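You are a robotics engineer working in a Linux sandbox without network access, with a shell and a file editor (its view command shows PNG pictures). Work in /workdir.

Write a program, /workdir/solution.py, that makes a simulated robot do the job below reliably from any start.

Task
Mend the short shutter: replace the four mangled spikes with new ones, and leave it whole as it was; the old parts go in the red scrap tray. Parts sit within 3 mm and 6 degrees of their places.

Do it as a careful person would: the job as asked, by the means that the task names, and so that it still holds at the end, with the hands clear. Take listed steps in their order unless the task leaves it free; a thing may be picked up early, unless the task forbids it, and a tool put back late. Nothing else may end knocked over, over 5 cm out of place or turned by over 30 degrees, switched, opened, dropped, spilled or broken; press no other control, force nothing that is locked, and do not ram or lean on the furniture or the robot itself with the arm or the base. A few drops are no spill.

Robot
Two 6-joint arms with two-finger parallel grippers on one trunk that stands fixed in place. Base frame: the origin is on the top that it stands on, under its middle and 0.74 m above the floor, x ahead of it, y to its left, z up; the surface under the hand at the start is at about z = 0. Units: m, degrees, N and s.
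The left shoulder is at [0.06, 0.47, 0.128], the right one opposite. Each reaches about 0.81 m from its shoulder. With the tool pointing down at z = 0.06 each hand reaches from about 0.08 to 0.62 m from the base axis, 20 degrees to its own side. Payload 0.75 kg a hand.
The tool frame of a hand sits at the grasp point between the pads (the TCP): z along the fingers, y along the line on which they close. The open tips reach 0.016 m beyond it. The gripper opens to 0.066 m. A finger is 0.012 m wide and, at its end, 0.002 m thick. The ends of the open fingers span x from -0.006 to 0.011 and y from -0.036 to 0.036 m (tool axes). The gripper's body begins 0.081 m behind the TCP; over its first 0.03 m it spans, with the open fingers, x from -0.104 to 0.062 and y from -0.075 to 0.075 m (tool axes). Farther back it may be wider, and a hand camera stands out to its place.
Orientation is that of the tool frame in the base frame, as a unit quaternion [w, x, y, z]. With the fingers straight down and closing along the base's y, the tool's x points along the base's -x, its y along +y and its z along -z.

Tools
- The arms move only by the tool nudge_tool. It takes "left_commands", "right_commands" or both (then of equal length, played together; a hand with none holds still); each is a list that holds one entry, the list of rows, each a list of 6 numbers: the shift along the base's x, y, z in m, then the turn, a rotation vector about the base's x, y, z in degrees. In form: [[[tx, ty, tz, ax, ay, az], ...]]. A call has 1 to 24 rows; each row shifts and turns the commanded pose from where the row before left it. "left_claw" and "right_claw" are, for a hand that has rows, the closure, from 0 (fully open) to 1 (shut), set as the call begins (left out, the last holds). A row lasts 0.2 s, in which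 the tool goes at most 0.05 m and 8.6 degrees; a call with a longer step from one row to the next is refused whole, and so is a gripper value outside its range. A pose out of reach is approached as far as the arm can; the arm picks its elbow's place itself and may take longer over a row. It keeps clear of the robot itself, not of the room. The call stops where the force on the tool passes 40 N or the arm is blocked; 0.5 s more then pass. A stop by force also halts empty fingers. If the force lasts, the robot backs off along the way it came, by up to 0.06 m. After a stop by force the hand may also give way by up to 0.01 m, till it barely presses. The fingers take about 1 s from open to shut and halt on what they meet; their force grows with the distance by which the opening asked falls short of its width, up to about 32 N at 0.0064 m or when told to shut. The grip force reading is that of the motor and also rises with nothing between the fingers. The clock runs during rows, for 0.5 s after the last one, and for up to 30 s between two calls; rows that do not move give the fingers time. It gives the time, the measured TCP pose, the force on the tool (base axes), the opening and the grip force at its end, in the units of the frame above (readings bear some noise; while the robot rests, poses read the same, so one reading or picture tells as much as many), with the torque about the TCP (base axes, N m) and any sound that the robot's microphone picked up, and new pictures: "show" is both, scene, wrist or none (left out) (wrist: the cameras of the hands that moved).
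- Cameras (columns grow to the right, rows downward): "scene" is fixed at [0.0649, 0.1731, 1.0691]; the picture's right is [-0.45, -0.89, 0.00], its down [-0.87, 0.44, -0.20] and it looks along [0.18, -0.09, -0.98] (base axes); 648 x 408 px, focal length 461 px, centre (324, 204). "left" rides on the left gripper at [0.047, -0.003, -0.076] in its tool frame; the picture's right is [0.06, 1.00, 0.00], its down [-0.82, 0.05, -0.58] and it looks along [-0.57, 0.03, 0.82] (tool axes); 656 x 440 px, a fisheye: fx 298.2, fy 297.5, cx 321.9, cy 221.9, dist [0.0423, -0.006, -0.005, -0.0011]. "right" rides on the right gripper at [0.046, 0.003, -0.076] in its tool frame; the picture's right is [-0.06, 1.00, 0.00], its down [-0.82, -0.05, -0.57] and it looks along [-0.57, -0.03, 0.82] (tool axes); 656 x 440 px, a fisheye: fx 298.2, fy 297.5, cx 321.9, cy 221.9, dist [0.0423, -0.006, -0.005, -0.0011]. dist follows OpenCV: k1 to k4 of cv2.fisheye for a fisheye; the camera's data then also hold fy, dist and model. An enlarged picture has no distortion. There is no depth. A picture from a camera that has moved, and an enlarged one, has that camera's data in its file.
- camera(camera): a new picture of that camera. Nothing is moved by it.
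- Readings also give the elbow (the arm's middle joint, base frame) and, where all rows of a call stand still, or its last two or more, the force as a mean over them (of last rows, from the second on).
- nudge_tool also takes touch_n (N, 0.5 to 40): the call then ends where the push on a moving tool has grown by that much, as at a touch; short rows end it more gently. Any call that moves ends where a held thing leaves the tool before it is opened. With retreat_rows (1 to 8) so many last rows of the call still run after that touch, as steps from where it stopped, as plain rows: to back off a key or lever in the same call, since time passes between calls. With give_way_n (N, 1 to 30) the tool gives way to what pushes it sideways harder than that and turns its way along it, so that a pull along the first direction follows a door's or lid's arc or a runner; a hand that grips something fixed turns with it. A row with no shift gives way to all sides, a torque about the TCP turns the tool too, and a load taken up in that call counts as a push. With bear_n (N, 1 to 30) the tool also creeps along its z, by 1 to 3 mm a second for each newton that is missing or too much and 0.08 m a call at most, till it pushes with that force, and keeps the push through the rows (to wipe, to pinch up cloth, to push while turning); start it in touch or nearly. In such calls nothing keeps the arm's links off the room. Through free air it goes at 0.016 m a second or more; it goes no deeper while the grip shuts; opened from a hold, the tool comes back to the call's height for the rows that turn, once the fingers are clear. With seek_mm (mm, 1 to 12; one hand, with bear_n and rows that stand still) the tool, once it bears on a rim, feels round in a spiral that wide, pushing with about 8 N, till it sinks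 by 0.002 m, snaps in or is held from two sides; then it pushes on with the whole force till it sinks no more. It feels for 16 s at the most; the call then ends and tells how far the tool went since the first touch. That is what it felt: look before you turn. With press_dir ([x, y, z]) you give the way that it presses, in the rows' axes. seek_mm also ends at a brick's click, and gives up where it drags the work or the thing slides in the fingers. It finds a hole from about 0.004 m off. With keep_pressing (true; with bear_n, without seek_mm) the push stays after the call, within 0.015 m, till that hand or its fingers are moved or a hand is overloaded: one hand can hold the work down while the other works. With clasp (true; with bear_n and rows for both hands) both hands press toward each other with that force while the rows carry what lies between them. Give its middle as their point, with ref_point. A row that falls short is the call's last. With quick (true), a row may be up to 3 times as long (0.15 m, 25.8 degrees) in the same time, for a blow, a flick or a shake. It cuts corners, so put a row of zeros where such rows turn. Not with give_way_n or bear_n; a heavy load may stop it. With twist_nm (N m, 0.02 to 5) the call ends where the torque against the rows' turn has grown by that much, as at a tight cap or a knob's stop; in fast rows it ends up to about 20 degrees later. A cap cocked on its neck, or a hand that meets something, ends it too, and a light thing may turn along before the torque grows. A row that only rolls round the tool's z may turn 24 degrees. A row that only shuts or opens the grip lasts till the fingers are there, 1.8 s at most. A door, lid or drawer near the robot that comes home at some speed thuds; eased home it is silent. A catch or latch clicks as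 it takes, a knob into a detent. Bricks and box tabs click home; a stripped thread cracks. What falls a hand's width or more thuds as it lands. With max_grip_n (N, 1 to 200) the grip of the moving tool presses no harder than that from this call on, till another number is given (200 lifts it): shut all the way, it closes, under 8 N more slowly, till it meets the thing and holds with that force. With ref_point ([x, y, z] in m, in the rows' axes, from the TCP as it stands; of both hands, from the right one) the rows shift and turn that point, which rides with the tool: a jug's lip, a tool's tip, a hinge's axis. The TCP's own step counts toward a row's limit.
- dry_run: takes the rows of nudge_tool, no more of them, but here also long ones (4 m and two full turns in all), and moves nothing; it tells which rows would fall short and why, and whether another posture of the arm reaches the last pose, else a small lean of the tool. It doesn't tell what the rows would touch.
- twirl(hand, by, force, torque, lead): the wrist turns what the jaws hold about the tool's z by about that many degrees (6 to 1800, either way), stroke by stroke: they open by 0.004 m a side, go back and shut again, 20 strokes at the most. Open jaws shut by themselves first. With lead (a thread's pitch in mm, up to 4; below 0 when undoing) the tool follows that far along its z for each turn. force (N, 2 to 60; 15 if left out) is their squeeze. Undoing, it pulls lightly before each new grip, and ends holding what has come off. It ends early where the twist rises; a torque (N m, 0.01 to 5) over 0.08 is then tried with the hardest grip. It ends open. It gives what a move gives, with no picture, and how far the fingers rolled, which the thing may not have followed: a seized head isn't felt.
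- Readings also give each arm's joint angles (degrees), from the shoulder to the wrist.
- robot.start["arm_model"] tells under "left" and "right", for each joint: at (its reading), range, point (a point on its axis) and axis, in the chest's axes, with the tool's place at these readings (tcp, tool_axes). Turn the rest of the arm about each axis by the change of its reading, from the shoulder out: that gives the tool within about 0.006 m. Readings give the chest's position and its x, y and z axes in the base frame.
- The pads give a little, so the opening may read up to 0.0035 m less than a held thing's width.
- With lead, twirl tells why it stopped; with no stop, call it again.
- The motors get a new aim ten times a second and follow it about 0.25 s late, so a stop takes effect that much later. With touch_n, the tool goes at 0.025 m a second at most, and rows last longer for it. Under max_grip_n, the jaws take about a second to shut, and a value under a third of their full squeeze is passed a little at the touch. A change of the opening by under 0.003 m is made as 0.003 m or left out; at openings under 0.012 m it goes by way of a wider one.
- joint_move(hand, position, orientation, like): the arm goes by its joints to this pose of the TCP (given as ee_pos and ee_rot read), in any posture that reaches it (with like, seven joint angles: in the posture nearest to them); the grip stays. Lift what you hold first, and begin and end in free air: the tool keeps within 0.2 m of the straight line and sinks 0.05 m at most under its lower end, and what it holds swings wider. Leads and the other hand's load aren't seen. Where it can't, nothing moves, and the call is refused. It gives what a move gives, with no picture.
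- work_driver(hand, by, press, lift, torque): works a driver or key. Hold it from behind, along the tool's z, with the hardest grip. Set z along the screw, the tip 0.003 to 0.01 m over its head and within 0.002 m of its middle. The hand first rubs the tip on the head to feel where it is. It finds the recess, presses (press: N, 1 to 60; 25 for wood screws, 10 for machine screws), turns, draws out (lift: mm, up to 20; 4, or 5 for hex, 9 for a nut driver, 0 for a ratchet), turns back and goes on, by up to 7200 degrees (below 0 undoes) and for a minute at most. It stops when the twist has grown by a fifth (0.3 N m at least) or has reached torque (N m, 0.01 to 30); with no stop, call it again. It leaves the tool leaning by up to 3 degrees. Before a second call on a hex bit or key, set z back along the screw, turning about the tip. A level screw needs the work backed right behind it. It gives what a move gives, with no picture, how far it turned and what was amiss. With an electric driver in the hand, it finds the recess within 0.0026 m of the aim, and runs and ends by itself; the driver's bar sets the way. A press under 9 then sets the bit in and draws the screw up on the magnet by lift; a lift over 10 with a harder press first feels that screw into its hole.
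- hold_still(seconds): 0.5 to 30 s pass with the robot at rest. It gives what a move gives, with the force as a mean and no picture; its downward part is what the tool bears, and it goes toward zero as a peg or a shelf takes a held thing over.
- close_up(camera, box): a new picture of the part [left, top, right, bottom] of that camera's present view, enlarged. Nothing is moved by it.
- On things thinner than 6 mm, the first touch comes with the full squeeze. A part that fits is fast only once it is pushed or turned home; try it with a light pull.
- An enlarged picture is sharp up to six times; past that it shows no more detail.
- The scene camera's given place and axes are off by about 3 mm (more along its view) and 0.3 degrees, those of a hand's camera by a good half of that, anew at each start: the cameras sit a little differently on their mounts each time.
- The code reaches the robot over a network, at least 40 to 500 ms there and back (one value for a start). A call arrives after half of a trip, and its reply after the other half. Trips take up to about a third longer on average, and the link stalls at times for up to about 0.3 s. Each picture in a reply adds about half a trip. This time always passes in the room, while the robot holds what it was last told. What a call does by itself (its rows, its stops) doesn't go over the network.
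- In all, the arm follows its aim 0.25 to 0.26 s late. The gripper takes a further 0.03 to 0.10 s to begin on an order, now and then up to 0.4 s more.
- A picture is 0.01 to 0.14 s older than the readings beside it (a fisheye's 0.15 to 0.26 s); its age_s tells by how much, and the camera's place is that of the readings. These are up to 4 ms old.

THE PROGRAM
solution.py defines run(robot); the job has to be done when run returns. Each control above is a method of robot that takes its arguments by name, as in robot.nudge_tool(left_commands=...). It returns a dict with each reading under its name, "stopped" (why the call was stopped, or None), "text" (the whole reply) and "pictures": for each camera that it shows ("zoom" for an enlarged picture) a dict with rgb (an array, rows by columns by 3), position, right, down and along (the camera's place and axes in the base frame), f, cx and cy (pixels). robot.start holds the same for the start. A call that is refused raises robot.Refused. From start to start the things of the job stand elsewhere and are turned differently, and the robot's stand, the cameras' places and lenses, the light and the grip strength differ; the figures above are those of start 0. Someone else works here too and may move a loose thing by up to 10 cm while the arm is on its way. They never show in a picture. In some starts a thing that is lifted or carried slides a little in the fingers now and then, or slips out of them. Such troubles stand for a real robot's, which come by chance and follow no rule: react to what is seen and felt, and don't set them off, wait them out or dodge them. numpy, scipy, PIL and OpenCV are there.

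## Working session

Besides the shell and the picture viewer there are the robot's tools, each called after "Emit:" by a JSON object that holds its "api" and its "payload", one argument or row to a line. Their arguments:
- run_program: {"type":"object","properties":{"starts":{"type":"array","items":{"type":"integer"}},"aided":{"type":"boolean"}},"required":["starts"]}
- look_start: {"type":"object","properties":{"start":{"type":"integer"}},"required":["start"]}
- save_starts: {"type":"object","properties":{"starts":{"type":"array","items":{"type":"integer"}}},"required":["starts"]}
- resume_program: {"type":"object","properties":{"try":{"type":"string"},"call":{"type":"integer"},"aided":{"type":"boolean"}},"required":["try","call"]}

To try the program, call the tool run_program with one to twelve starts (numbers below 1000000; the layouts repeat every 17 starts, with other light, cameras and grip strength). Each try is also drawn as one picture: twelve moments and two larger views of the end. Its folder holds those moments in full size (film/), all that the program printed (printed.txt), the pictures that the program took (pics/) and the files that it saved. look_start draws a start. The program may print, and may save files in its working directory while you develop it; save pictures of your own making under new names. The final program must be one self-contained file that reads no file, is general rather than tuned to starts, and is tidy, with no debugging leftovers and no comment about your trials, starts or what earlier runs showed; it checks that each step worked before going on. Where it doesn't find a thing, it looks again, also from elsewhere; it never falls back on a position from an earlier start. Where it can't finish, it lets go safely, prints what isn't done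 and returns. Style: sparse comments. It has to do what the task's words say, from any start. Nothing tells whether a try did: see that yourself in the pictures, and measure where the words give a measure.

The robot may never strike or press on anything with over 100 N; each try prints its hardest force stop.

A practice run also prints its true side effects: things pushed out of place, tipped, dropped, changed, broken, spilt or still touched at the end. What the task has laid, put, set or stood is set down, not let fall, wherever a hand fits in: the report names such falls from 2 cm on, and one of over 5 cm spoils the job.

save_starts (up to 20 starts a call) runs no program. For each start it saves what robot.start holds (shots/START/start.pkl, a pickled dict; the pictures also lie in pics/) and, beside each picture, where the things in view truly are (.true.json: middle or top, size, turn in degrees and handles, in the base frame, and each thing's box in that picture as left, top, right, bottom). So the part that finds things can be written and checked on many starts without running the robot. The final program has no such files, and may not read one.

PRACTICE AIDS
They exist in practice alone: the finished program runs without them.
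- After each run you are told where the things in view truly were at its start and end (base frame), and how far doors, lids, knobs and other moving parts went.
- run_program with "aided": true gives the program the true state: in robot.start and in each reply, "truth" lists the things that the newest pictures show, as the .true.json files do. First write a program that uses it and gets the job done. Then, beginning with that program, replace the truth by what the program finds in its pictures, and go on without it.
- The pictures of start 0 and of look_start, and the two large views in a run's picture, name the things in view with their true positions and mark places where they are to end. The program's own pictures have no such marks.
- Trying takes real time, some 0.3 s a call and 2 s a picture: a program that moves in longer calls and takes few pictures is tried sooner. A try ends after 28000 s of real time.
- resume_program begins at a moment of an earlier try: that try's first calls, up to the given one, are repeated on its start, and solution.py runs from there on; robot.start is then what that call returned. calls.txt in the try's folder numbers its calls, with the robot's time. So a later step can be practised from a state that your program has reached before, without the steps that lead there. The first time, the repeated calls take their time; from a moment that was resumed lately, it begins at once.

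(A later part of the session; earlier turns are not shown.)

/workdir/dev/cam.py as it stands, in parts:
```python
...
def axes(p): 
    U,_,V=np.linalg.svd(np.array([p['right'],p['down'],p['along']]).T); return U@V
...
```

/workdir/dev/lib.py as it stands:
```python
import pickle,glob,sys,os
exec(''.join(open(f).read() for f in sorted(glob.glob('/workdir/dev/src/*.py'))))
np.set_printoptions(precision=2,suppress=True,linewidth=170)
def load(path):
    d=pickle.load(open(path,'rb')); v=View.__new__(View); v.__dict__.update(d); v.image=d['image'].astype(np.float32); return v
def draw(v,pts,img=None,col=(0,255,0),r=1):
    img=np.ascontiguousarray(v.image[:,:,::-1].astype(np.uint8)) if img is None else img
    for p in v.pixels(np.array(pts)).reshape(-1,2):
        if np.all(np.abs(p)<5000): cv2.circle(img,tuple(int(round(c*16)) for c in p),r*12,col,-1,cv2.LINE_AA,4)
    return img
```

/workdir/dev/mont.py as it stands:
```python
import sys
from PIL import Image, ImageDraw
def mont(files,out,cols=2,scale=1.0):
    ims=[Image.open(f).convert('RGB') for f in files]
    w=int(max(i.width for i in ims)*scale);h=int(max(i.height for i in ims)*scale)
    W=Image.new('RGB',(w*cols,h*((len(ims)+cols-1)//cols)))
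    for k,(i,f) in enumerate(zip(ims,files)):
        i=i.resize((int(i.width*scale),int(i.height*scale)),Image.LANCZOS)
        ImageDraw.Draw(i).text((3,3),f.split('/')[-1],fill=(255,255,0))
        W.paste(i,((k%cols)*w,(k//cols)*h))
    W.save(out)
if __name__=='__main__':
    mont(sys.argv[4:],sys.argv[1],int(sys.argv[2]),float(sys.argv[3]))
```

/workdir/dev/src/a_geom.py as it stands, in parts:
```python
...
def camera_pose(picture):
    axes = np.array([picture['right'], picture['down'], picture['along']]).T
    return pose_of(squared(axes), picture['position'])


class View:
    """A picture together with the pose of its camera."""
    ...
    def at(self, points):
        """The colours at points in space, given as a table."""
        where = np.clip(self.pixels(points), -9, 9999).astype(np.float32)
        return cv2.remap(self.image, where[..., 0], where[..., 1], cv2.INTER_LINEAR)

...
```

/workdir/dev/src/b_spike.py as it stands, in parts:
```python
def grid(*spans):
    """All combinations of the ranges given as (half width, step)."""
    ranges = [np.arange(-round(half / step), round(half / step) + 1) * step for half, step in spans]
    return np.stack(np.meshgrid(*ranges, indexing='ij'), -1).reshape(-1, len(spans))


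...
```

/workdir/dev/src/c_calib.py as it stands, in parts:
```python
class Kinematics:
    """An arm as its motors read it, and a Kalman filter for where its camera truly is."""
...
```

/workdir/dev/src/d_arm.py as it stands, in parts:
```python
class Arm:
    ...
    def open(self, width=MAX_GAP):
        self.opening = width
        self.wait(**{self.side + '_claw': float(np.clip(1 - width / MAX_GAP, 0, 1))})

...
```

```bash
cd /workdir/runs/008_start0; sed -n '20,200p' log.txt | sed 's/  */ /g; s/\[ /[/g' | cut -c1-190 | sed 's/gap/g/; s/lean/ln/' ; python3 ../../dev/mont.py /tmp/m.png 4 0.5 c_old.png d_old.png i_new.png j_new.png k_new.png l_new.png m_new.png n_lying.png
```

```text
 l t 24.7 p [377.62 222.06 200.58] ln 25.4 F [-7.5 3.3 -1.2] g 0.0339 lead [0.06 0.7 -0.81 -0.59 -0.32 0.23] 
 l t 27.1 p [267.37 237.59 123.53] ln 0.8 F [1.5 -0.1 5.6] g 0.0339 lead [0.33 0.58 0.39 -0.45 -0.34 0.38] 
 l t 27.9 p [267.01 237.96 122.78] ln 0.8 F [1.1 0.3 7. ] g 0.0339 lead [0.33 0.62 0.18 -0.46 -0.17 0.38] 
 l t 29.4 p [264.68 238.89 106.36] ln 0.3 F [2.2 -0.8 6. ] g 0.0339 lead [0.14 1.1 -0.17 -0.38 0. 0.43] 
 l t 30.2 p [264.69 239.05 104.65] ln 0.1 F [-1.3 -0.2 4.4] g 0.0339 lead [-0.12 0.98 -0.21 -0.37 -0.24 0.27] 
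 l t 31.0 p [266.2 239.45 104.02] ln 0.2 F [1.6 -2.5 5.1] g 0.0339 lead [0.1 0.85 -0.27 -0.49 -0.26 0.54] 
 l t 31.9 p [266.19 239.54 103.84] ln 0.2 F [0.3 1.6 1.9] g 0.0339 lead [0.33 0.83 -0.28 -0.32 -0.4 0.7 ] 
 l t 32.7 p [265.39 238.87 103.76] ln 0.2 F [-1.3 2.5 1.8] g 0.0339 lead [0.24 0.82 -0.29 -0.25 -0.56 0.57] 
 l t 33.7 p [266.92 237.23 95.75] ln 0.6 F [0.4 -0.7 6. ] g 0.0339 lead [0.05 1.17 -0.13 -0.23 -0.44 0.6 ] 
 l t 34.5 p [266.24 237.77 93.77] ln 0.3 F [2.2 -5.6 10.9] g 0.0339 lead [0.05 1.21 -0.13 -0.3 0.16 0.61] 
 l t 35.7 p [266.45 238.16 93.78] ln 0.4 F [0.8 -3.1 9.4] g 0.0177 lead [0.27 1.23 -0.15 -0.55 0.14 0.61] 
 l t 36.8 p [266.51 238.18 93.92] ln 0.3 F [-5.7 5. -22.9] g 0.0177 lead [0.18 -1.33 -1.8 -0.51 0.01 0.24] 
pull 4 [([0.258, 0.24, 0.046], 0, -90.0)]
 SOUND ['heard: pop'] ['stopped', 'text', 'time_s', 'chest position', 'chest axes', 'heard', 'truth', 'pictures']
 l t 37.8 p [268.53 235.92 102.26] ln 1.6 F [-2.7 4.5 -12.4] g 0.0177 lead [0.08 -1.01 -1.73 -0.46 -0.29 0.23] 
pull 7 [([0.259, 0.24, 0.054], 4, -91.0)]
 l t 39.2 p [269.71 234.69 136.75] ln 1.6 F [2.1 -1.7 -8. ] g 0.0177 lead [0.02 -0.72 -1.41 -0.26 0.8 0.13] 
 l t 40.8 p [265.99 237.6 197. ] ln 0.2 F [1.5 -0.4 -8.5] g 0.0177 lead [0.07 -0.9 -0.55 -0.29 -0.12 0.21] 
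 l t 41.6 p [266.17 237.51 197.6 ] ln 0.2 F [1. -1.1 -7.4] g 0.0177 lead [0.08 -0.9 -0.43 -0.29 -0.21 0.21] 
 l t 45.0 p [348.77 66.9 160.76] ln 45.5 F [0.7 -1.1 5.4] g 0.0177 lead [0.05 0.69 -0.46 -0.69 -0.5 0.65] 
 l t 46.2 p [353.61 63.5 143.08] ln 45.4 F [1. 0. 7.7] g 0.0177 lead [0.61 0.52 -0.33 -1.39 -0.95 1.52] 
 l t 47.6 p [354.29 63.49 142.82] ln 45.3 F [0.8 4.1 5.9] g 0.018 lead [0.56 0.54 -0.4 -1.28 -0.6 0.92] 
 l t 48.8 p [351.77 72.24 129.35] ln 44.9 F [12.1 -9.4 -0.3] g 0.018 lead [0.32 -1.4 -0.48 -1.38 -0.47 1.26] 
40 [([0.346, 0.037, 0.097], 55, -150.0)] 0.018
 l t 50.1 p [349.97 81.05 121.52] ln 41.6 F [5.3 -5.3 -4.1] g 0.018 lead [0.29 -1.53 -0.42 -1.19 -0.73 1.27] 
32 [([0.344, 0.044, 0.093], 62, -154.0)] 0.018
 l t 51.4 p [354.01 87.18 115.9 ] ln 39.3 F [-2. 2.9 1.9] g 0.018 lead [0.49 0.48 -0.43 -1.13 -0.73 1.1 ] 
24 [([0.348, 0.049, 0.09], 67, -158.0)] 0.018
 l t 52.6 p [353.99 90.72 107.08] ln 36.4 F [-8.6 9.1 -0.7] g 0.018 lead [0.55 0.54 -0.72 -1.13 -0.59 0.92] 
16 [([0.348, 0.052, 0.086], 74, -165.0)] 0.018
 l t 53.9 p [352.29 95.34 96.11] ln 33.1 F [-5.2 6.2 0.7] g 0.018 lead [0.48 0.67 -0.74 -1.03 -0.43 0.75] 
10 [([0.347, 0.056, 0.081], 83, -173.0)] 0.018
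 l t 55.2 p [352.08 95.97 93.52] ln 30.7 F [-7.3 7. 3.4] g 0.018 lead [0.37 1.07 -0.8 -1.58 -0.06 0.97] 
6 [([0.347, 0.057, 0.08], 85, -175.0)] 0.018
 l t 56.0 p [352. 96.05 93.52] ln 30.7 F [-6.7 6.9 4.1] g 0.018 lead [0.35 1.07 -0.77 -1.46 -0.13 0.97] 
 l t 57.3 p [352.55 96.1 91.96] ln 30.6 F [-3.3 4.7 4. ] g 0.0299 lead [0.57 0.91 -0.72 -1.55 -0.14 1.37] 
 l t 58.5 p [349.43 98.29 149.88] ln 29.0 F [-0.2 -1. -8.1] g 0.0302 lead [0.37 -1.38 -1.63 -1.31 0.12 1.58] 
 l t 59.4 p [349.37 98.66 150.65] ln 28.9 F [0.1 -1. -7.7] g 0.0302 lead [0.39 -1.32 -1.53 -1.24 -0.11 1.58] 
[([0.346, 0.057, 0.08], 85, -175.0)]
 l t 60.5 p [350.03 99.44 151.9 ] ln 28.9 F [-1. 0.1 -7.7] g 0.04 lead [0.47 -1.25 -1.39 -1.22 -0.37 1.18] 
 l t 63.4 p [410.29 373.17 132.1 ] ln 26.1 F [0.7 -1.3 6.2] g 0.04 lead [0.61 1.31 -0.11 -0.83 -0.82 1.19] 
 l t 64.2 p [409.67 373.14 131.27] ln 26.1 F [0.1 -0.3 6.4] g 0.04 lead [0.64 1.35 -0.33 -1.02 -0.65 1.39] 
stock [2.15 0.1 1.61] 1.0
 l t 66.0 p [413.91 370.68 105.37] ln 25.1 F [0.6 0.7 6. ] g 0.04 lead [0.57 1.18 -0.41 -0.95 -0.26 1.1 ] 
 l t 67.0 p [414.36 371.01 94.5 ] ln 25.1 F [0.9 -1.7 6.3] g 0.04 lead [0.3 1.07 -0.31 -0.91 -0.11 0.99] 
 l t 68.2 p [414.29 371.61 93.45] ln 25.1 F [-2.8 0.7 6.2] g 0.018 lead [0.66 0.88 -0.34 -1.72 -0.24 1.99] 
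 l t 69.5 p [412.08 371.5 115.29] ln 24.6 F [0.9 0.1 -9.6] g 0.018 lead [0.56 -0.61 -1.15 -1.16 -0.28 1.57] 
 l t 71.0 p [413.72 371.28 142.06] ln 24.9 F [0.5 -0.9 -9. ] g 0.018 lead [0.27 -0.88 -1.35 -1.09 0.12 1.3 ] 
 l t 72.0 p [411.37 371.55 198.27] ln 24.6 F [1.3 -0.9 -7.7] g 0.018 lead [0.21 -0.66 -1.7 -0.99 0.51 1.05] 
 l t 72.8 p [411.35 371.63 199.45] ln 24.5 F [1.4 -1.7 -7.3] g 0.018 lead [0.2 -0.64 -1.47 -0.9 0.22 1.05] 
h_new True [4.16 0.24 8.96] 25.84608284730561 -0.9661150352057928 0.8820526 0.8266666666666667
 l t 75.2 p [261.53 242.41 191.52] ln 25.6 F [5.9 -6.1 4. ] g 0.018 lead [0.07 0.03 -0.07 -0.36 -0.5 0.14] 
 l t 76.0 p [261.32 242.46 191. ] ln 25.6 F [6.4 -6. 4.3] g 0.018 lead [0.06 0.07 -0.21 -0.37 -0.35 0.14] 
i_new True [4.12 0.23 9.27] 25.89303077383396 -0.8790943432696322 0.91220385 0.8266666666666667
 l t 77.7 p [261.79 241.62 174.5 ] ln 26.0 F [-1.4 -1.5 6.2] g 0.018 lead [-0.31 1.3 0.03 -0.23 -0.73 -0.2 ] 
settle True
 l t 78.5 p [261.77 241.73 174.14] ln 26.0 F [-1.4 -1.6 6.3] g 0.018 lead [-0.3 1.27 0. -0.23 -0.73 -0.2 ] 
j_new True [4.9 0.17 7.25] 30.006061565005222 -0.954684035652559 0.92827356 0.8354430379746836
 l t 80.1 p [263.53 241.94 163.64] ln 26.3 F [1.4 1.9 6.8] g 0.018 lead [-0.13 1.33 -0.27 -0.21 -0.15 0.13] 
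in -0.002 [-1.03 -0.13 0.49 0.17 0.39 0.26] [([0.258, 0.24, 0.115], 0, -107.0)]
 l t 81.1 p [262.21 241.72 156.25] ln 25.8 F [1.4 -0.6 6.8] g 0.018 lead [-0.03 1.32 -0.21 -0.21 -0.27 0.42] 
in -0.01 [0.29 0.09 -0.11 -0.12 0.01 0.21] [([0.257, 0.241, 0.107], 0, -107.0)]
 l t 82.4 p [262.81 242.12 146.22] ln 25.9 F [0.3 -0.6 6.8] g 0.018 lead [0.07 1.34 -0.2 -0.61 -0.29 0.75] 
in -0.02 [-0.31 -0.31 -0.09 0.14 -0.18 -0.1 ] [([0.257, 0.241, 0.097], 0, -107.0)]
 l t 83.6 p [263.16 241.02 136.27] ln 25.8 F [1.4 0.3 7.1] g 0.018 lead [0.25 1.11 0.03 -0.65 -0.34 0.47] 
in -0.03 [-0.66 0.79 -0.14 0.07 -0.16 -0.3 ] [([0.258, 0.24, 0.087], 0, -107.0)]
 l t 84.9 p [261.82 242.39 127.18] ln 26.2 F [0.2 -1.9 6.8] g 0.018 lead [0.3 1.55 -0.19 -0.84 -0.25 0.96] 
in -0.04 [0.69 -0.58 -1.05 0.16 0.25 0.43] [([0.257, 0.241, 0.078], 1, -107.0)]
 l t 86.1 p [262.79 241.84 115.63] ln 25.5 F [1.4 0.9 7. ] g 0.018 lead [0.36 1.27 0.05 -0.9 -0.6 1.01] 
in -0.05 [-0.29 -0.03 0.5 -0.25 -0.29 -0.16] [([0.258, 0.24, 0.067], 1, -107.0)]
 l t 86.9 p [262.1 242.37 110.61] ln 25.9 F [2.4 0.1 5.6] g 0.018 lead [0.23 1.36 -0.14 -0.54 -0.5 0.87] 
in -0.055 [0.41 -0.56 0.52 -0.15 0.19 0.17] [([0.257, 0.241, 0.062], 1, -107.0)]
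 l t 87.8 p [262.51 241.47 105.95] ln 26.0 F [1.6 -0.4 6.7] g 0.018 lead [-0.06 1.31 -0.17 -0.18 -0.37 0.07] 
in -0.06 [-0. 0.35 0.19 0.13 -0.02 -0.38] [([0.258, 0.24, 0.057], 1, -107.0)]
 l t 88.6 p [262.14 241.22 101.55] ln 26.1 F [0. -1.2 6.9] g 0.018 lead [-0.22 1.25 -0.3 -0.04 -0.05 -0.05] 
in -0.064 [0.36 0.59 0.58 0.07 0.14 0.16] [([0.258, 0.239, 0.053], 1, -107.0)]
 l t 89.4 p [262.66 241.89 98.58] ln 26.1 F [0.6 -2.3 5.6] g 0.018 lead [-0.13 1.4 -0.41 -0.18 0.13 0.29] 
in -0.068 [-0.16 -0.08 -0.45 0.19 0.11 0.04] [([0.258, 0.24, 0.049], 1, -107.0)]
 l t 90.2 p [262.77 241.8 98.5 ] ln 26.2 F [0.4 -2.2 5.3] g 0.018 lead [-0.12 1.39 -0.43 -0.18 0.22 0.29] 
 l t 91.6 p [262.19 242.51 96.72] ln 25.8 F [-2. 1.5 3.3] g 0.0339 lead [0.17 1.26 -0.47 -0.88 0.11 0.99] 
 l t 93.0 p [262.71 242.64 127.85] ln 26.0 F [2. -0.9 -8.9] g 0.0339 lead [0.23 -0.32 -1.27 -0.82 0.46 0.78] 
[([0.258, 0.24, 0.047], 0, -101.0)]
 l t 94.5 p [262.61 240.89 150.25] ln 1.1 F [-7.1 7.9 -3.8] g 0.0339 lead [-0.22 1.37 -1.44 -0.06 0.87 -0.23] 
 l t 95.4 p [262.66 240.91 150.53] ln 0.8 F [-6.4 7.8 -4.5] g 0.0339 lead [-0.21 1.18 -1.18 -0.05 0.5 -0.23] 
 l t 97.0 p [262.65 240.06 150.88] ln 0.4 F [-8.3 6.7 -5.6] g 0.0 lead [-0.18 0.89 -0.86 -0.33 0.11 -0.03] 
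 l t 98.4 p [266.16 239.73 123.51] ln 0.5 F [0. -2.1 5.7] g 0.0 lead [0.02 1.28 -0.35 -0.48 0.15 0.35] 
 SOUND ['heard: snap'] ['stopped', 'text', 'time_s', 'chest position', 'chest axes', 'heard', 'truth', 'pictures']
 l t 100.4 p [264.87 241.05 104.22] ln 0.6 F [-2.2 3.7 -3.5] g 0.0 lead [0.09 0.79 -0.87 -0.2 0.47 0.3 ] stopped in row 6 (left hand): the force on the tool changed by as much as was ask
 l t 101.5 p [263.04 242.31 104.29] ln 1.2 F [-3.8 5. 7.6] g 0.0 lead [-0.02 1.62 -0.05 0.01 -0.22 0.25] 
push 4 [([0.258, 0.24, 0.046], 0, -101.0)]
 l t 102.5 p [263.1 242.29 104.23] ln 1.2 F [-3.5 2.9 20. ] g 0.0 lead [0.05 2.44 0.72 0.08 -0.58 0.35] 
push 8 [([0.258, 0.24, 0.046], 0, -101.0)]
 l t 103.7 p [263.79 242.85 104.1 ] ln 1.1 F [1.8 -3.3 2.9] g 0.0003 lead [0.25 2.49 0.64 0.04 -0.44 0.45] stopped in row 2 (left hand): the force on the tool passed its limit at 41 N (t
push 12 [([0.258, 0.24, 0.046], 0, -101.0)]
 l t 104.7 p [263.73 242.69 103.97] ln 1.0 F [8.6 -8.7 28.7] g 0.0 lead [0.3 4.25 2.08 0.26 -0.61 0.57] 
push 16 [([0.258, 0.24, 0.046], 0, -101.0)]
 l t 105.9 p [263.68 242.84 104.1 ] ln 1.0 F [1.6 -1.7 6.7] g 0.0 lead [0.3 4.33 2.03 0.27 -0.57 0.47] stopped in row 2 (left hand): the force on the tool passed its limit at 40 N (the r
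push 20 [([0.258, 0.24, 0.046], 0, -101.0)]
 l t 106.9 p [263.49 242.84 103.98] ln 0.6 F [11.5 -12.4 24.5] g 0.0 lead [0.33 6.28 3.27 0.5 -0.4 0.59] 
push 24 [([0.258, 0.24, 0.046], 0, -101.0)]
 l t 108.2 p [263.61 242.99 104.05] ln 0.5 F [0.2 -1.8 5.7] g 0.0 lead [0.35 6.4 3.15 0.52 -0.22 0.59] stopped in row 2 (left hand): the force on the tool passed its limit at 40 N (the r
push 28 [([0.258, 0.24, 0.046], 0, -101.0)]
 l t 109.4 p [263.38 242.95 104.04] ln 0.5 F [13.4 -13.8 24. ] g 0.0 lead [0.44 8.18 4.65 0.62 -0.09 0.7 ] 
push 32 [([0.258, 0.24, 0.046], 0, -101.0)]
 l t 110.6 p [283.72 222.95 146.62] ln 7.6 F [0.9 -0.8 -7.5] g 0.0 lead [0.4 3.26 3.35 0.05 0.76 0.44] 
 l t 111.6 p [272.07 234.1 159.42] ln 2.5 F [1.3 0.1 -7.7] g 0.0 lead [0.37 3.18 3.87 0.49 0.94 0.82] 
 l t 113.0 p [272.05 234.01 161.38] ln 2.4 F [0.2 0.4 -7.3] g 0.04 lead [0.35 3.21 4.23 0.48 0.46 0.82] 
 l t 113.9 p [272.15 233.91 161.66] ln 2.5 F [0.5 0.4 -7.6] g 0.04 lead [0.36 3.24 4.25 0.49 0.47 0.82] 
 l t 116.3 p [319.15 401.39 313.42] ln 6.8 F [-0.3 -0.2 -7.2] g 0.04 lead [-2.49 -0.65 8.02 -0.5 0.8 -1.82] 
 r t 119.1 p [317.01 -27.47 169.95] ln 19.4 F [-7.3 -12.6 -3. ] g 0.0661 lead [0.13 1.09 -1.59 -0.05 -0.17 -0.13] 
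 r t 120.0 p [317.31 -26.36 170.36] ln 19.5 F [-6.3 -13. -3.2] g 0.0661 lead [0.08 0.99 -1.4 -0.03 -0.08 -0.03] 
[{'name': 'mangled spike', 'centre': [0.346, 0.057, 0.08], 'size': [0.019, 0.019, 0.082], 'yaw': -175.0, 'tilt': 85, 'foot_top_z': [0.063, 0.097]}, {'name': 'mangled spike', 'centre': [0.438
 r t 123.0 p [332.32 -214.35 189.23] ln 1.2 F [9.3 9.5 2.2] g 0.0661 lead [-0.75 -1.81 0.15 0.69 0.61 -0.11] 
 r t 123.8 p [332.14 -214.7 189.47] ln 1.2 F [9.5 9.9 1.4] g 0.0661 lead [-0.71 -1.76 0.13 0.65 0.53 -0.21] 
[{'name': 'spike tray', 'top': [0.325, -0.214, 0.004], 'size': [0.119, 0.174], 'yaw': -78.0}, {'name': 'red scrap tray', 'centre': [0.325, -0.214, 0.014], 'size': [0.125, 0.18, 0.028], 'yaw'
```

View /tmp/m.png

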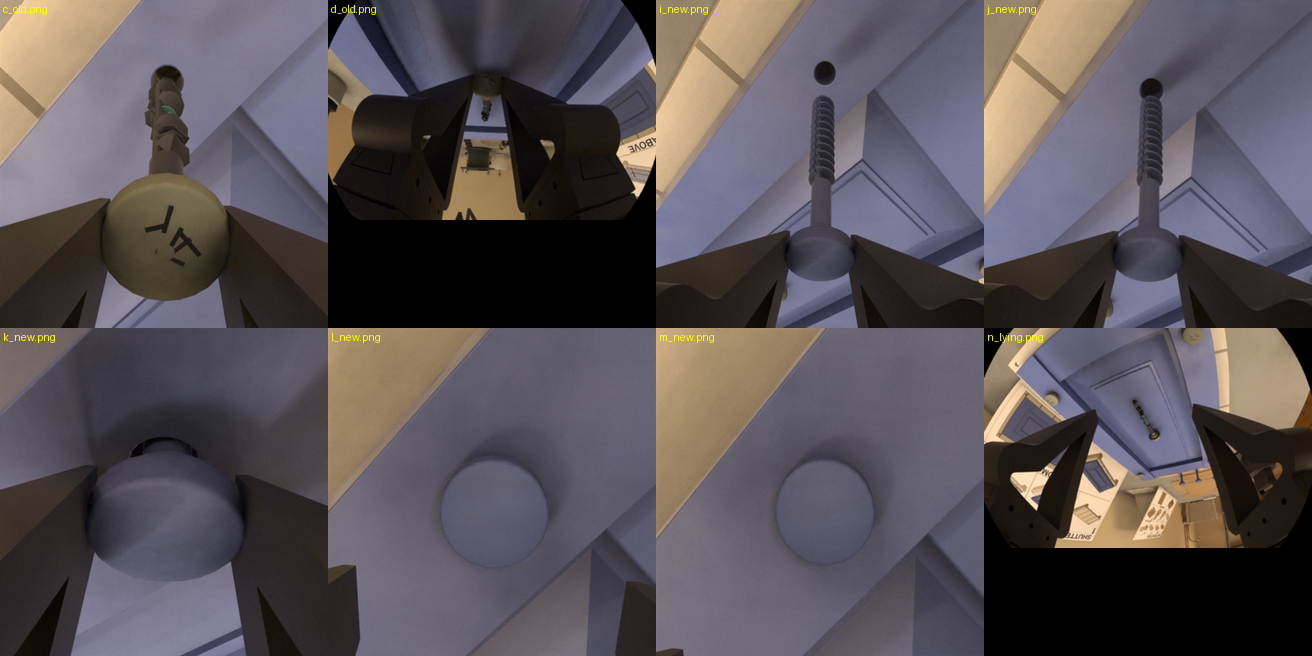

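```bash
cd /workdir/runs/008_start0; grep -h stopped log.txt | sed 's/.*stopped/stopped/' | sort | uniq -c | cut -c1-420; python3 - <<'E'
import pickle,numpy as np
np.set_printoptions(precision=2,suppress=True,linewidth=170)
R=[r for r in pickle.load(open('rec.pkl','rb')) if r['t']<103]
for side in ('left','right'):
    r=[x for x in R if x['side']==side]
    tau=np.array([-x['J'].T@np.r_[x['F'],x['T']] for x in r]); lead=np.array([x['aim']-x['q'] for x in r]); sl=np.array([x['slack'] for x in r])
    for j in range(6):
        c=np.polyfit(lead[:,j],tau[:,j],1); print(side,j,'k',c,'res',np.std(np.polyval(c,lead[:,j])-tau[:,j]).round(2),'tau sd',tau[:,j].std().round(2),'range',np.percentile(tau[:,j],[10,90]),'lead',np.degrees(np.percentile(lead[:,j],[10,90])))
r=[x for x in R if x['side']=='left']
for a,b in zip(r,r[1:]):
    if 34<b['t']<42 or 77<b['t']<90 or b['t']>98: print(b['t'],-b['J'].T@np.r_[b['F'],b['T']],np.degrees(b['aim']-b['q']),np.degrees(b['q']-a['q']))
E
```

```text
      2 stopped in row 2 (left hand): the force on the tool passed its limit at 40 N (the readings are from after the stop); the commanded pose is now the measured one
      1 stopped in row 2 (left hand): the force on the tool passed its limit at 41 N (the readings are from after the stop); the commanded pose is now the measured one
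      1 stopped in row 6 (left hand): the force on the tool changed by as much as was asked; the commanded pose now lies on the row's line, as far along as the tool got
      2 stopped', 'text', 'time_s', 'chest position', 'chest axes', 'heard', 'truth', 'pictures']
left 0 k [25.77 -0.11] res 0.47 tau sd 0.48 range [-0.58  0.38] lead [-0.17  0.56]
left 1 k [106.66  -0.6 ] res 1.28 tau sd 2.18 range [-2.72  2.14] lead [-0.92  1.35]
left 2 k [238.32   2.51] res 1.52 tau sd 2.74 range [-3.8   3.24] lead [-1.42  0.03]
left 3 k [4.17 0.07] res 0.22 tau sd 0.22 range [-0.27  0.3 ] lead [-1.29 -0.18]
left 4 k [-32.05  -0.15] res 0.96 tau sd 0.98 range [-1.45  0.83] lead [-0.61  0.22]
left 5 k [-0.05  0.  ] res 0.04 tau sd 0.04 range [-0.05  0.05] lead [-0.12  1.31]
right 0 k [-42.79  -0.04] res 0.51 tau sd 0.53 range [-0.61  0.55] lead [-0.18  0.19]
right 1 k [-90.02  -1.31] res 0.49 tau sd 0.73 range [-2.01 -0.37] lead [-0.4   0.17]
right 2 k [313.84  -2.17] res 1.7 tau sd 2.66 range [-5.04 -0.55] lead [-0.57  0.23]
right 3 k [-20.45  -0.01] res 0.18 tau sd 0.2 range [-0.27  0.25] lead [-0.28  0.3 ]
right 4 k [93.04 -2.4 ] res 1.83 tau sd 1.91 range [-3.35 -0.64] lead [-0.46  0.3 ]
right 5 k [3.57 0.  ] res 0.03 tau sd 0.03 range [-0.04  0.03] lead [-0.34  0.4 ]
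34.5 [-0.65  3.25  4.52 -0.04  0.83  0.05] [ 0.05  1.21 -0.13 -0.3   0.16  0.61] [-0.02  0.19  0.21  0.09 -0.14  0.  ]
35.7 [-0.47  2.84  3.32 -0.1   0.42  0.04] [ 0.27  1.23 -0.15 -0.55  0.14  0.61] [-0.22 -0.02  0.02  0.25  0.02 -0.  ]
36.8 [-0.4  -7.08 -8.37 -0.27 -1.23  0.07] [ 0.18 -1.33 -1.8  -0.51  0.01  0.24] [ 0.17 -0.02 -0.01 -0.32  0.01  0.3 ]
37.8 [ 0.28 -3.8  -4.92 -0.08 -0.89 -0.  ] [ 0.08 -1.01 -1.73 -0.46 -0.29  0.23] [ 0.1  -0.99 -0.64 -0.2   0.37  0.  ]
39.2 [ 0.16 -2.18 -1.17  0.08  0.84 -0.03] [ 0.02 -0.72 -1.41 -0.26  0.8   0.13] [-0.09 -2.35 -4.52  0.11  6.82 -0.2 ]
40.8 [ 0.26 -2.47 -1.98  0.06  0.5  -0.  ] [ 0.07 -0.9  -0.55 -0.29 -0.12  0.21] [ 0.1  -2.31 -9.38  0.1  13.62 -0.1 ]
41.6 [ 0.02 -2.14 -1.59 -0.12  0.55 -0.02] [ 0.08 -0.9  -0.43 -0.29 -0.21  0.21] [-0.01  0.   -0.12 -0.01  0.09  0.  ]
77.7 [-0.58  1.57  2.14 -0.25  0.33 -0.03] [-0.31  1.3   0.03 -0.23 -0.73 -0.2 ] [ 0.18  0.83  2.88 -0.51 -4.12  0.6 ]
78.5 [-0.59  1.63  2.22 -0.24  0.38 -0.03] [-0.3   1.27  0.   -0.23 -0.73 -0.2 ] [-0.01  0.03  0.03 -0.    0.    0.  ]
80.1 [ 0.75  1.79  2.08  0.37  0.14 -0.04] [-0.13  1.33 -0.27 -0.21 -0.15  0.13] [-0.31  0.59  1.76 -0.01 -2.72 -0.6 ]
81.1 [0.21 1.78 2.64 0.23 0.56 0.03] [-0.03  1.32 -0.21 -0.21 -0.27  0.42] [ 0.24  0.6   0.88 -0.08 -1.01  0.4 ]
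82.4 [-0.07  1.77  2.4   0.07  0.42  0.03] [ 0.07  1.34 -0.2  -0.61 -0.29  0.75] [-0.32  0.7   1.51  0.29 -2.29  0.  ]
83.6 [0.38 1.87 2.47 0.24 0.41 0.02] [ 0.25  1.11  0.03 -0.65 -0.34  0.47] [ 0.24  1.07  1.2  -0.48 -2.19  0.8 ]
84.9 [-0.29  1.85  2.73  0.02  0.68  0.01] [ 0.3   1.55 -0.19 -0.84 -0.25  0.96] [-0.02  0.25  1.81 -0.01 -2.41 -0.7 ]
86.1 [ 0.53  1.86  2.25  0.25  0.32 -0.01] [ 0.36  1.27  0.05 -0.9  -0.6   1.01] [-0.01  1.73  0.85 -0.3  -1.88  0.9 ]
86.9 [ 0.63  1.45  2.13  0.26  0.4  -0.04] [ 0.23  1.36 -0.14 -0.54 -0.5   0.87] [ 0.18  0.19  1.06 -0.51 -1.62  0.2 ]
87.8 [ 0.36  1.76  2.45  0.17  0.47 -0.03] [-0.06  1.31 -0.17 -0.18 -0.37  0.07] [ 0.    0.7   0.46 -0.   -1.23  0.7 ]
88.6 [-0.18  1.85  2.42  0.04  0.49 -0.  ] [-0.22  1.25 -0.3  -0.04 -0.05 -0.05] [ 0.03  0.48  0.59  0.02 -1.15 -0.5 ]
89.4 [-0.26  1.54  2.43  0.01  0.65  0.  ] [-0.13  1.4  -0.41 -0.18  0.13  0.29] [-0.25  0.29  0.44  0.18 -0.82 -0.2 ]
98.4 [-0.33  1.51  1.85 -0.28  0.08 -0.09] [ 0.02  1.28 -0.35 -0.48  0.15  0.35] [-0.4   2.13  3.24 -0.1  -5.49 -0.6 ]
100.4 [ 0.21 -0.91 -2.08 -0.03 -0.58  0.02] [ 0.09  0.79 -0.87 -0.2   0.47  0.3 ] [ 0.2   1.82  1.98 -0.3  -2.82  0.4 ]
101.5 [ 0.05  2.47  0.28  0.17 -0.97  0.06] [-0.02  1.62 -0.05  0.01 -0.22  0.25] [ 0.04  0.04 -0.06  0.12  0.7  -0.  ]
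102.5 [-0.22  6.2   4.1  -0.04 -0.75 -0.02] [ 0.05  2.44  0.72  0.08 -0.58  0.35] [-0.07  0.03 -0.03  0.11  0.02 -0.1 ]
```

```bash
cd /workdir/runs/008_start0; ls film | head -20; python3 - <<'E'
import json,glob
for s in range(17):
    d=json.load(open(glob.glob('/workdir/shots/%d/pics/*scene*.true.json'%s)[0])); d=d if isinstance(d,list) else d.get('things',d)
    g=lambda n:[t for t in d if t['name']==n]
    print(s,[t.get('centre') for t in g('short shutter')],[(t.get('centre'),t.get('yaw')) for t in g('red scrap tray')],[(t.get('centre'),t.get('yaw')) for t in g('drilled block')], {t['name'] for t in d}-{'short shutter','red scrap tray','drilled block','blue spike','mangled spike','spike tray','thumb nut','tank cover','paint tank'})
E
```

```text
00_0s.png
01_14s.png
02_25s.png
03_36s.png
04_46s.png
05_57s.png
06_70s.png
07_81s.png
08_93s.png
09_104s.png
10_116s.png
11_124s.png
0 [[0.348, 0.1, 0.067]] [] [] set()
1 [[0.348, 0.15, 0.067]] [] [] set()
2 [[0.298, 0.15, 0.067]] [] [] {'leaflet'}
3 [[0.348, 0.1, 0.067]] [] [] set()
4 [[0.348, 0.0, 0.067]] [] [([0.264, 0.332, 0.02], -88.0)] {'flat brown box front wall', 'flat brown box wall top', 'flat brown box right front ear', 'leaflet', 'flat brown box inner wall'}
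5 [[0.348, 0.1, 0.067]] [] [([0.356, 0.384, 0.02], -82.0)] set()
6 [[0.348, 0.1, 0.067]] [] [] set()
7 [[0.348, 0.1, 0.067]] [] [] set()
8 [[0.348, 0.1, 0.067]] [] [] set()
9 [[0.348, 0.1, 0.067]] [([0.281, -0.229, 0.014], -84.0)] [([0.427, 0.425, 0.02], -107.0)] {'flat brown box inner wall', 'flat brown box wall top', 'leaflet'}
10 [[0.348, 0.1, 0.067]] [] [] set()
11 [[0.348, 0.0, 0.067]] [] [([0.333, 0.344, 0.02], -92.0)] {'flat brown box front wall', 'flat brown box wall top', 'flat brown box right front ear', 'leaflet', 'flat brown box inner wall'}
12 [[0.348, 0.05, 0.067]] [([0.46, -0.245, 0.014], -87.0)] [([0.241, 0.32, 0.02], -85.0)] {'flat brown box inner wall', 'flat brown box wall top', 'flat brown box front wall', 'flat brown box right front ear'}
13 [[0.348, 0.05, 0.067]] [] [] set()
14 [[0.348, 0.15, 0.067]] [] [] set()
15 [[0.348, 0.1, 0.067]] [] [] set()
16 [[0.348, 0.0, 0.067]] [([0.254, -0.31, 0.014], -104.0)] [([0.261, 0.296, 0.02], -108.0)] {'flat brown box inner wall', 'flat brown box wall top', 'flat brown box front wall', 'flat brown box right front ear'}
```

View /workdir/runs/008_start0/film.png

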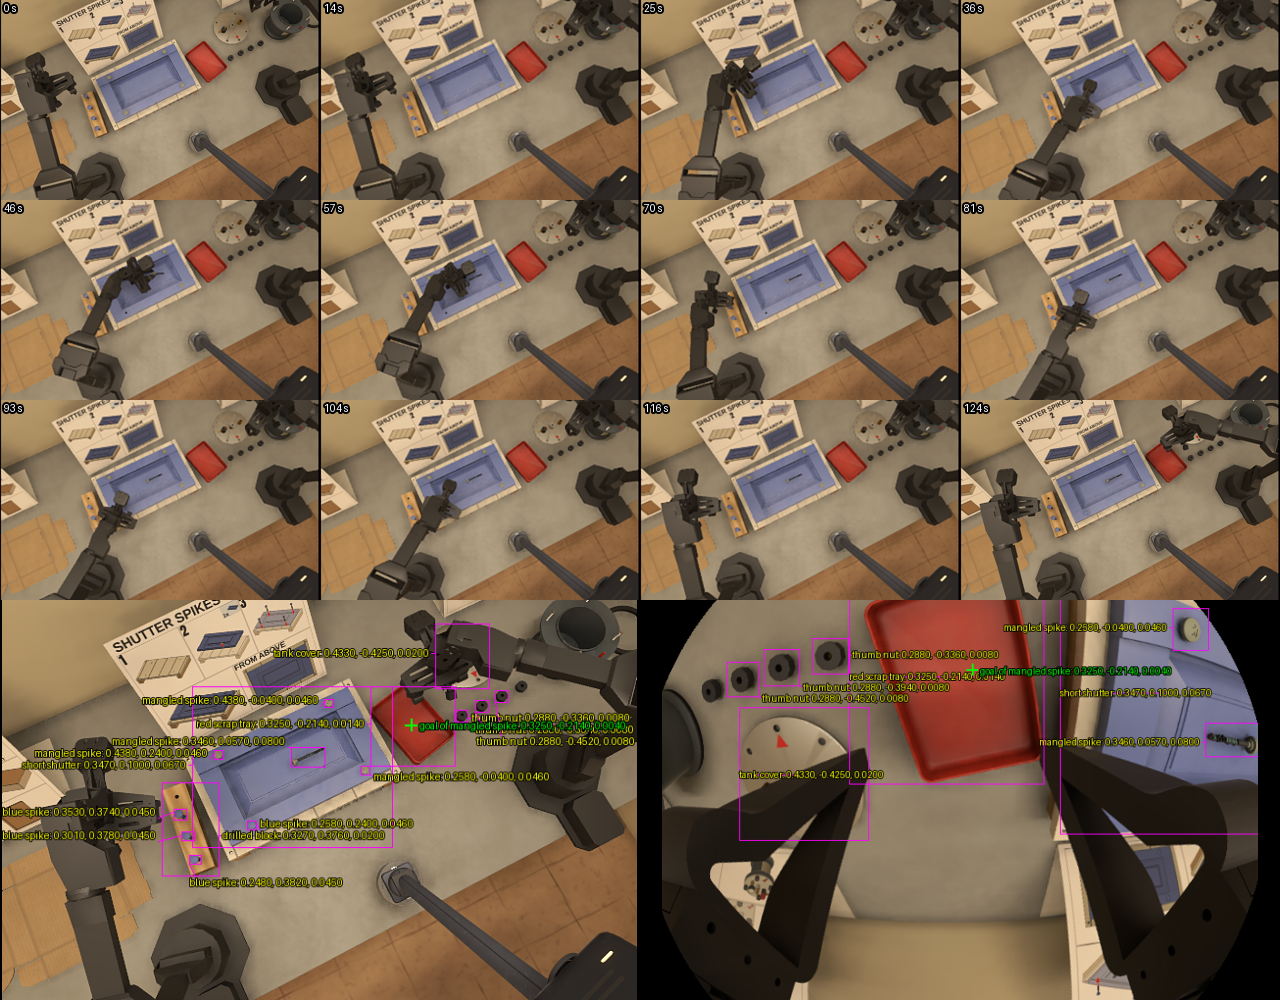

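```bash
cd /workdir/dev; cat > t_leaf.py <<'E'
from lib import *
import json
for s in range(17):
  for f in glob.glob('/workdir/shots/%d/pics/*.true.json'%s):
    d=json.load(open(f)); d=d if isinstance(d,list) else d.get('things',d)
    for t in d:
        if t['name']=='leaflet' and s in (2,4,9,11) and 'scene' in f: print(s,{k:v for k,v in t.items() if k!='name'})
st=pickle.load(open('../shots/0/start.pkl','rb')); p=st['pictures']['scene']; v=View(p,camera_pose(p))
cv2.imwrite('/tmp/a.png',np.asarray(p['rgb'])[:,:,::-1])
ims=[]
for n in ('n_lying','e_old'):
    v=load('../runs/008_start0/%s.pkl'%n); im=None
    for x,c in ((0.51,(0,0,255)),(0.56,(0,255,0)),(0.61,(255,0,0))):
        im=draw(v,[[x,y,z] for y in np.arange(-.1,.35,.01) for z in (0,.265)],im,c)
    ims.append(im)
cv2.imwrite('/tmp/m.png',np.hstack(ims))
E
python3 t_leaf.py
```

```text
2 {'centre': [0.592, -0.595, 0.133], 'size': [0.42, 0.193, 0.265], 'yaw': -90.0, 'tilt': 0, 'foot_top_z': [0.0, 0.265], 'box': [488, 0, 648, 92]}
4 {'centre': [0.602, -0.045, 0.133], 'size': [0.42, 0.193, 0.265], 'yaw': -90.0, 'tilt': 0, 'foot_top_z': [0.0, 0.265], 'box': [303, 22, 494, 166]}
9 {'centre': [0.607, -0.01, 0.133], 'size': [0.42, 0.193, 0.265], 'yaw': -88.0, 'tilt': 0, 'foot_top_z': [0.0, 0.265], 'box': [235, 116, 358, 236]}
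11 {'centre': [0.628, 0.012, 0.133], 'size': [0.42, 0.193, 0.265], 'yaw': -88.0, 'tilt': 0, 'foot_top_z': [0.0, 0.265], 'box': [292, 0, 525, 154]}
```

View /workdir/runs/008_start0/film/11_124s.png

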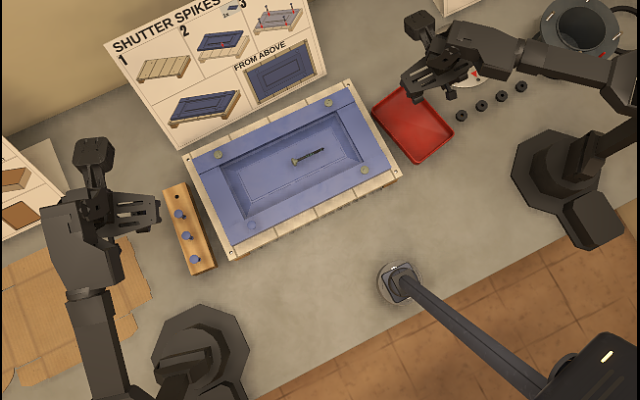

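```bash
cd /workdir/dev; cat > t_col.py <<'E'
from lib import *
import json
for s in range(17):
    st=pickle.load(open('../shots/%d/start.pkl'%s,'rb')); p=st['pictures']['scene']; v=View(p,camera_pose(p))
    d=json.load(open(glob.glob('/workdir/shots/%d/pics/*scene*.true.json'%s)[0])); d=d if isinstance(d,list) else d.get('things',d)
    g=lambda n:[t for t in d if t['name']==n]
    o=[]
    for t in g('spike tray'): o.append(('tray',np.median(v.at(np.array(t['top'])+grid((.03,.01),(.03,.01),(0,1))[None])[0],0).round()))
    b=np.array([t['centre'] for t in g('blue spike')])
    if len(b):
        o.append(('wood',np.median(v.at(np.array([[[x,y+dy,.04] for x,y,_ in b for dy in(-.018,.018)]]))[0],0).round())); o.append(('head',np.median(v.at((b*[1,1,0]+[0,0,.086])[None])[0],0).round(),len(b)))
    o.append(('table',np.median(v.at((np.array([.13,.15,0])+grid((.03,.01),(.08,.01),(0,1)))[None])[0],0).round()))
    print(s,v.eye,*[str(x) for y in o for x in y])
print(np.degrees(Kinematics(st,'left').limits).T,Kinematics(st,'left').axes.T,Kinematics(st,'right').axes.T)
E
python3 t_col.py
```

```text
0 [0.06 0.17 1.07] tray [182.  70.  52.] wood [186. 140.  85.] head [122. 121. 146.] 4 table [168. 152. 127.]
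1 [-0.03  0.08  1.11] tray [194.  68.  50.] wood [186. 136.  85.] head [101.  98. 120.] 4 table [179. 158. 132.]
2 [0.   0.06 1.13] tray [182.  69.  54.] wood [134. 107.  77.] head [102.  97. 117.] 4 table [156. 139. 116.]
3 [ 0.04 -0.07  1.09] tray [195.  80.  62.] wood [186. 136.  80.] head [141. 112.  91.] 4 table [169. 149. 123.]
4 [-0.14 -0.07  1.38] tray [54. 47. 40.] wood [137. 131. 105.] head [157. 129. 104.] 4 table [179. 163. 139.]
5 [-0.1   0.    1.04] tray [210.  71.  51.] wood [183. 126.  74.] head [122. 115. 136.] 4 table [196. 169. 140.]
6 [-0.04  0.14  1.04] tray [181.  63.  46.] wood [168. 126.  78.] head [114. 110. 130.] 4 table [170. 153. 127.]
7 [-0.03  0.06  1.09] tray [216.  83.  63.] wood [188. 137.  93.] head [96. 89. 98.] 4 table [186. 164. 139.]
8 [ 0.04 -0.23  1.12] tray [193.  70.  51.] wood [175. 124.  69.] head [140. 111.  89.] 4 table [178. 158. 129.]
9 [-0.67  1.13  1.02] tray [187.  58.  39.] wood [175. 124.  94.] head [118. 113. 131.] 4 table [181. 162. 133.]
10 [ 0.06 -0.57  0.95] tray [254. 101.  76.] wood [249. 194. 120.] head [160. 159. 184.] 4 table [230. 207. 171.]
11 [-0.03 -0.11  1.05] tray [188.  72.  56.] wood [167. 133.  89.] head [105. 109. 135.] 4 table [176. 164. 139.]
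12 [ 0.04 -0.01  1.09] tray [173.  62.  47.] wood [192. 147.  98.] head [127. 124. 150.] 4 table [171. 153. 130.]
13 [-0.08  0.13  1.04] tray [186.  62.  45.] wood [173. 122.  69.] head [100.  96. 118.] 4 table [170. 149. 122.]
14 [-0.02 -0.53  0.97] tray [195.  74.  58.] wood [183. 145.  94.] head [117. 120. 146.] 4 table [170. 159. 136.]
15 [ 0.08 -0.09  1.1 ] tray [186.  71.  54.] wood [163. 124.  76.] head [101.  91.  96.] 4 table [172. 154. 126.]
16 [ 0.1  -0.24  1.04] tray [72. 61. 51.] wood [141. 114.  85.] head [110. 108. 128.] 4 table [167. 151. 125.]
[[-175. -104.    2. -175. -105. -175.]
 [ 175.   70.  178.  175.  126.  175.]] [[ 0.    0.6   0.6  -0.79  0.6   0.01]
 [ 0.    0.8   0.8   0.6   0.8  -0.01]
 [-1.    0.    0.   -0.1   0.    1.  ]] [[ 0.   -0.8  -0.8   0.58 -0.8  -0.01]
 [ 0.    0.59  0.59  0.79  0.59 -0.01]
 [ 1.    0.    0.    0.2   0.   -1.  ]]
```

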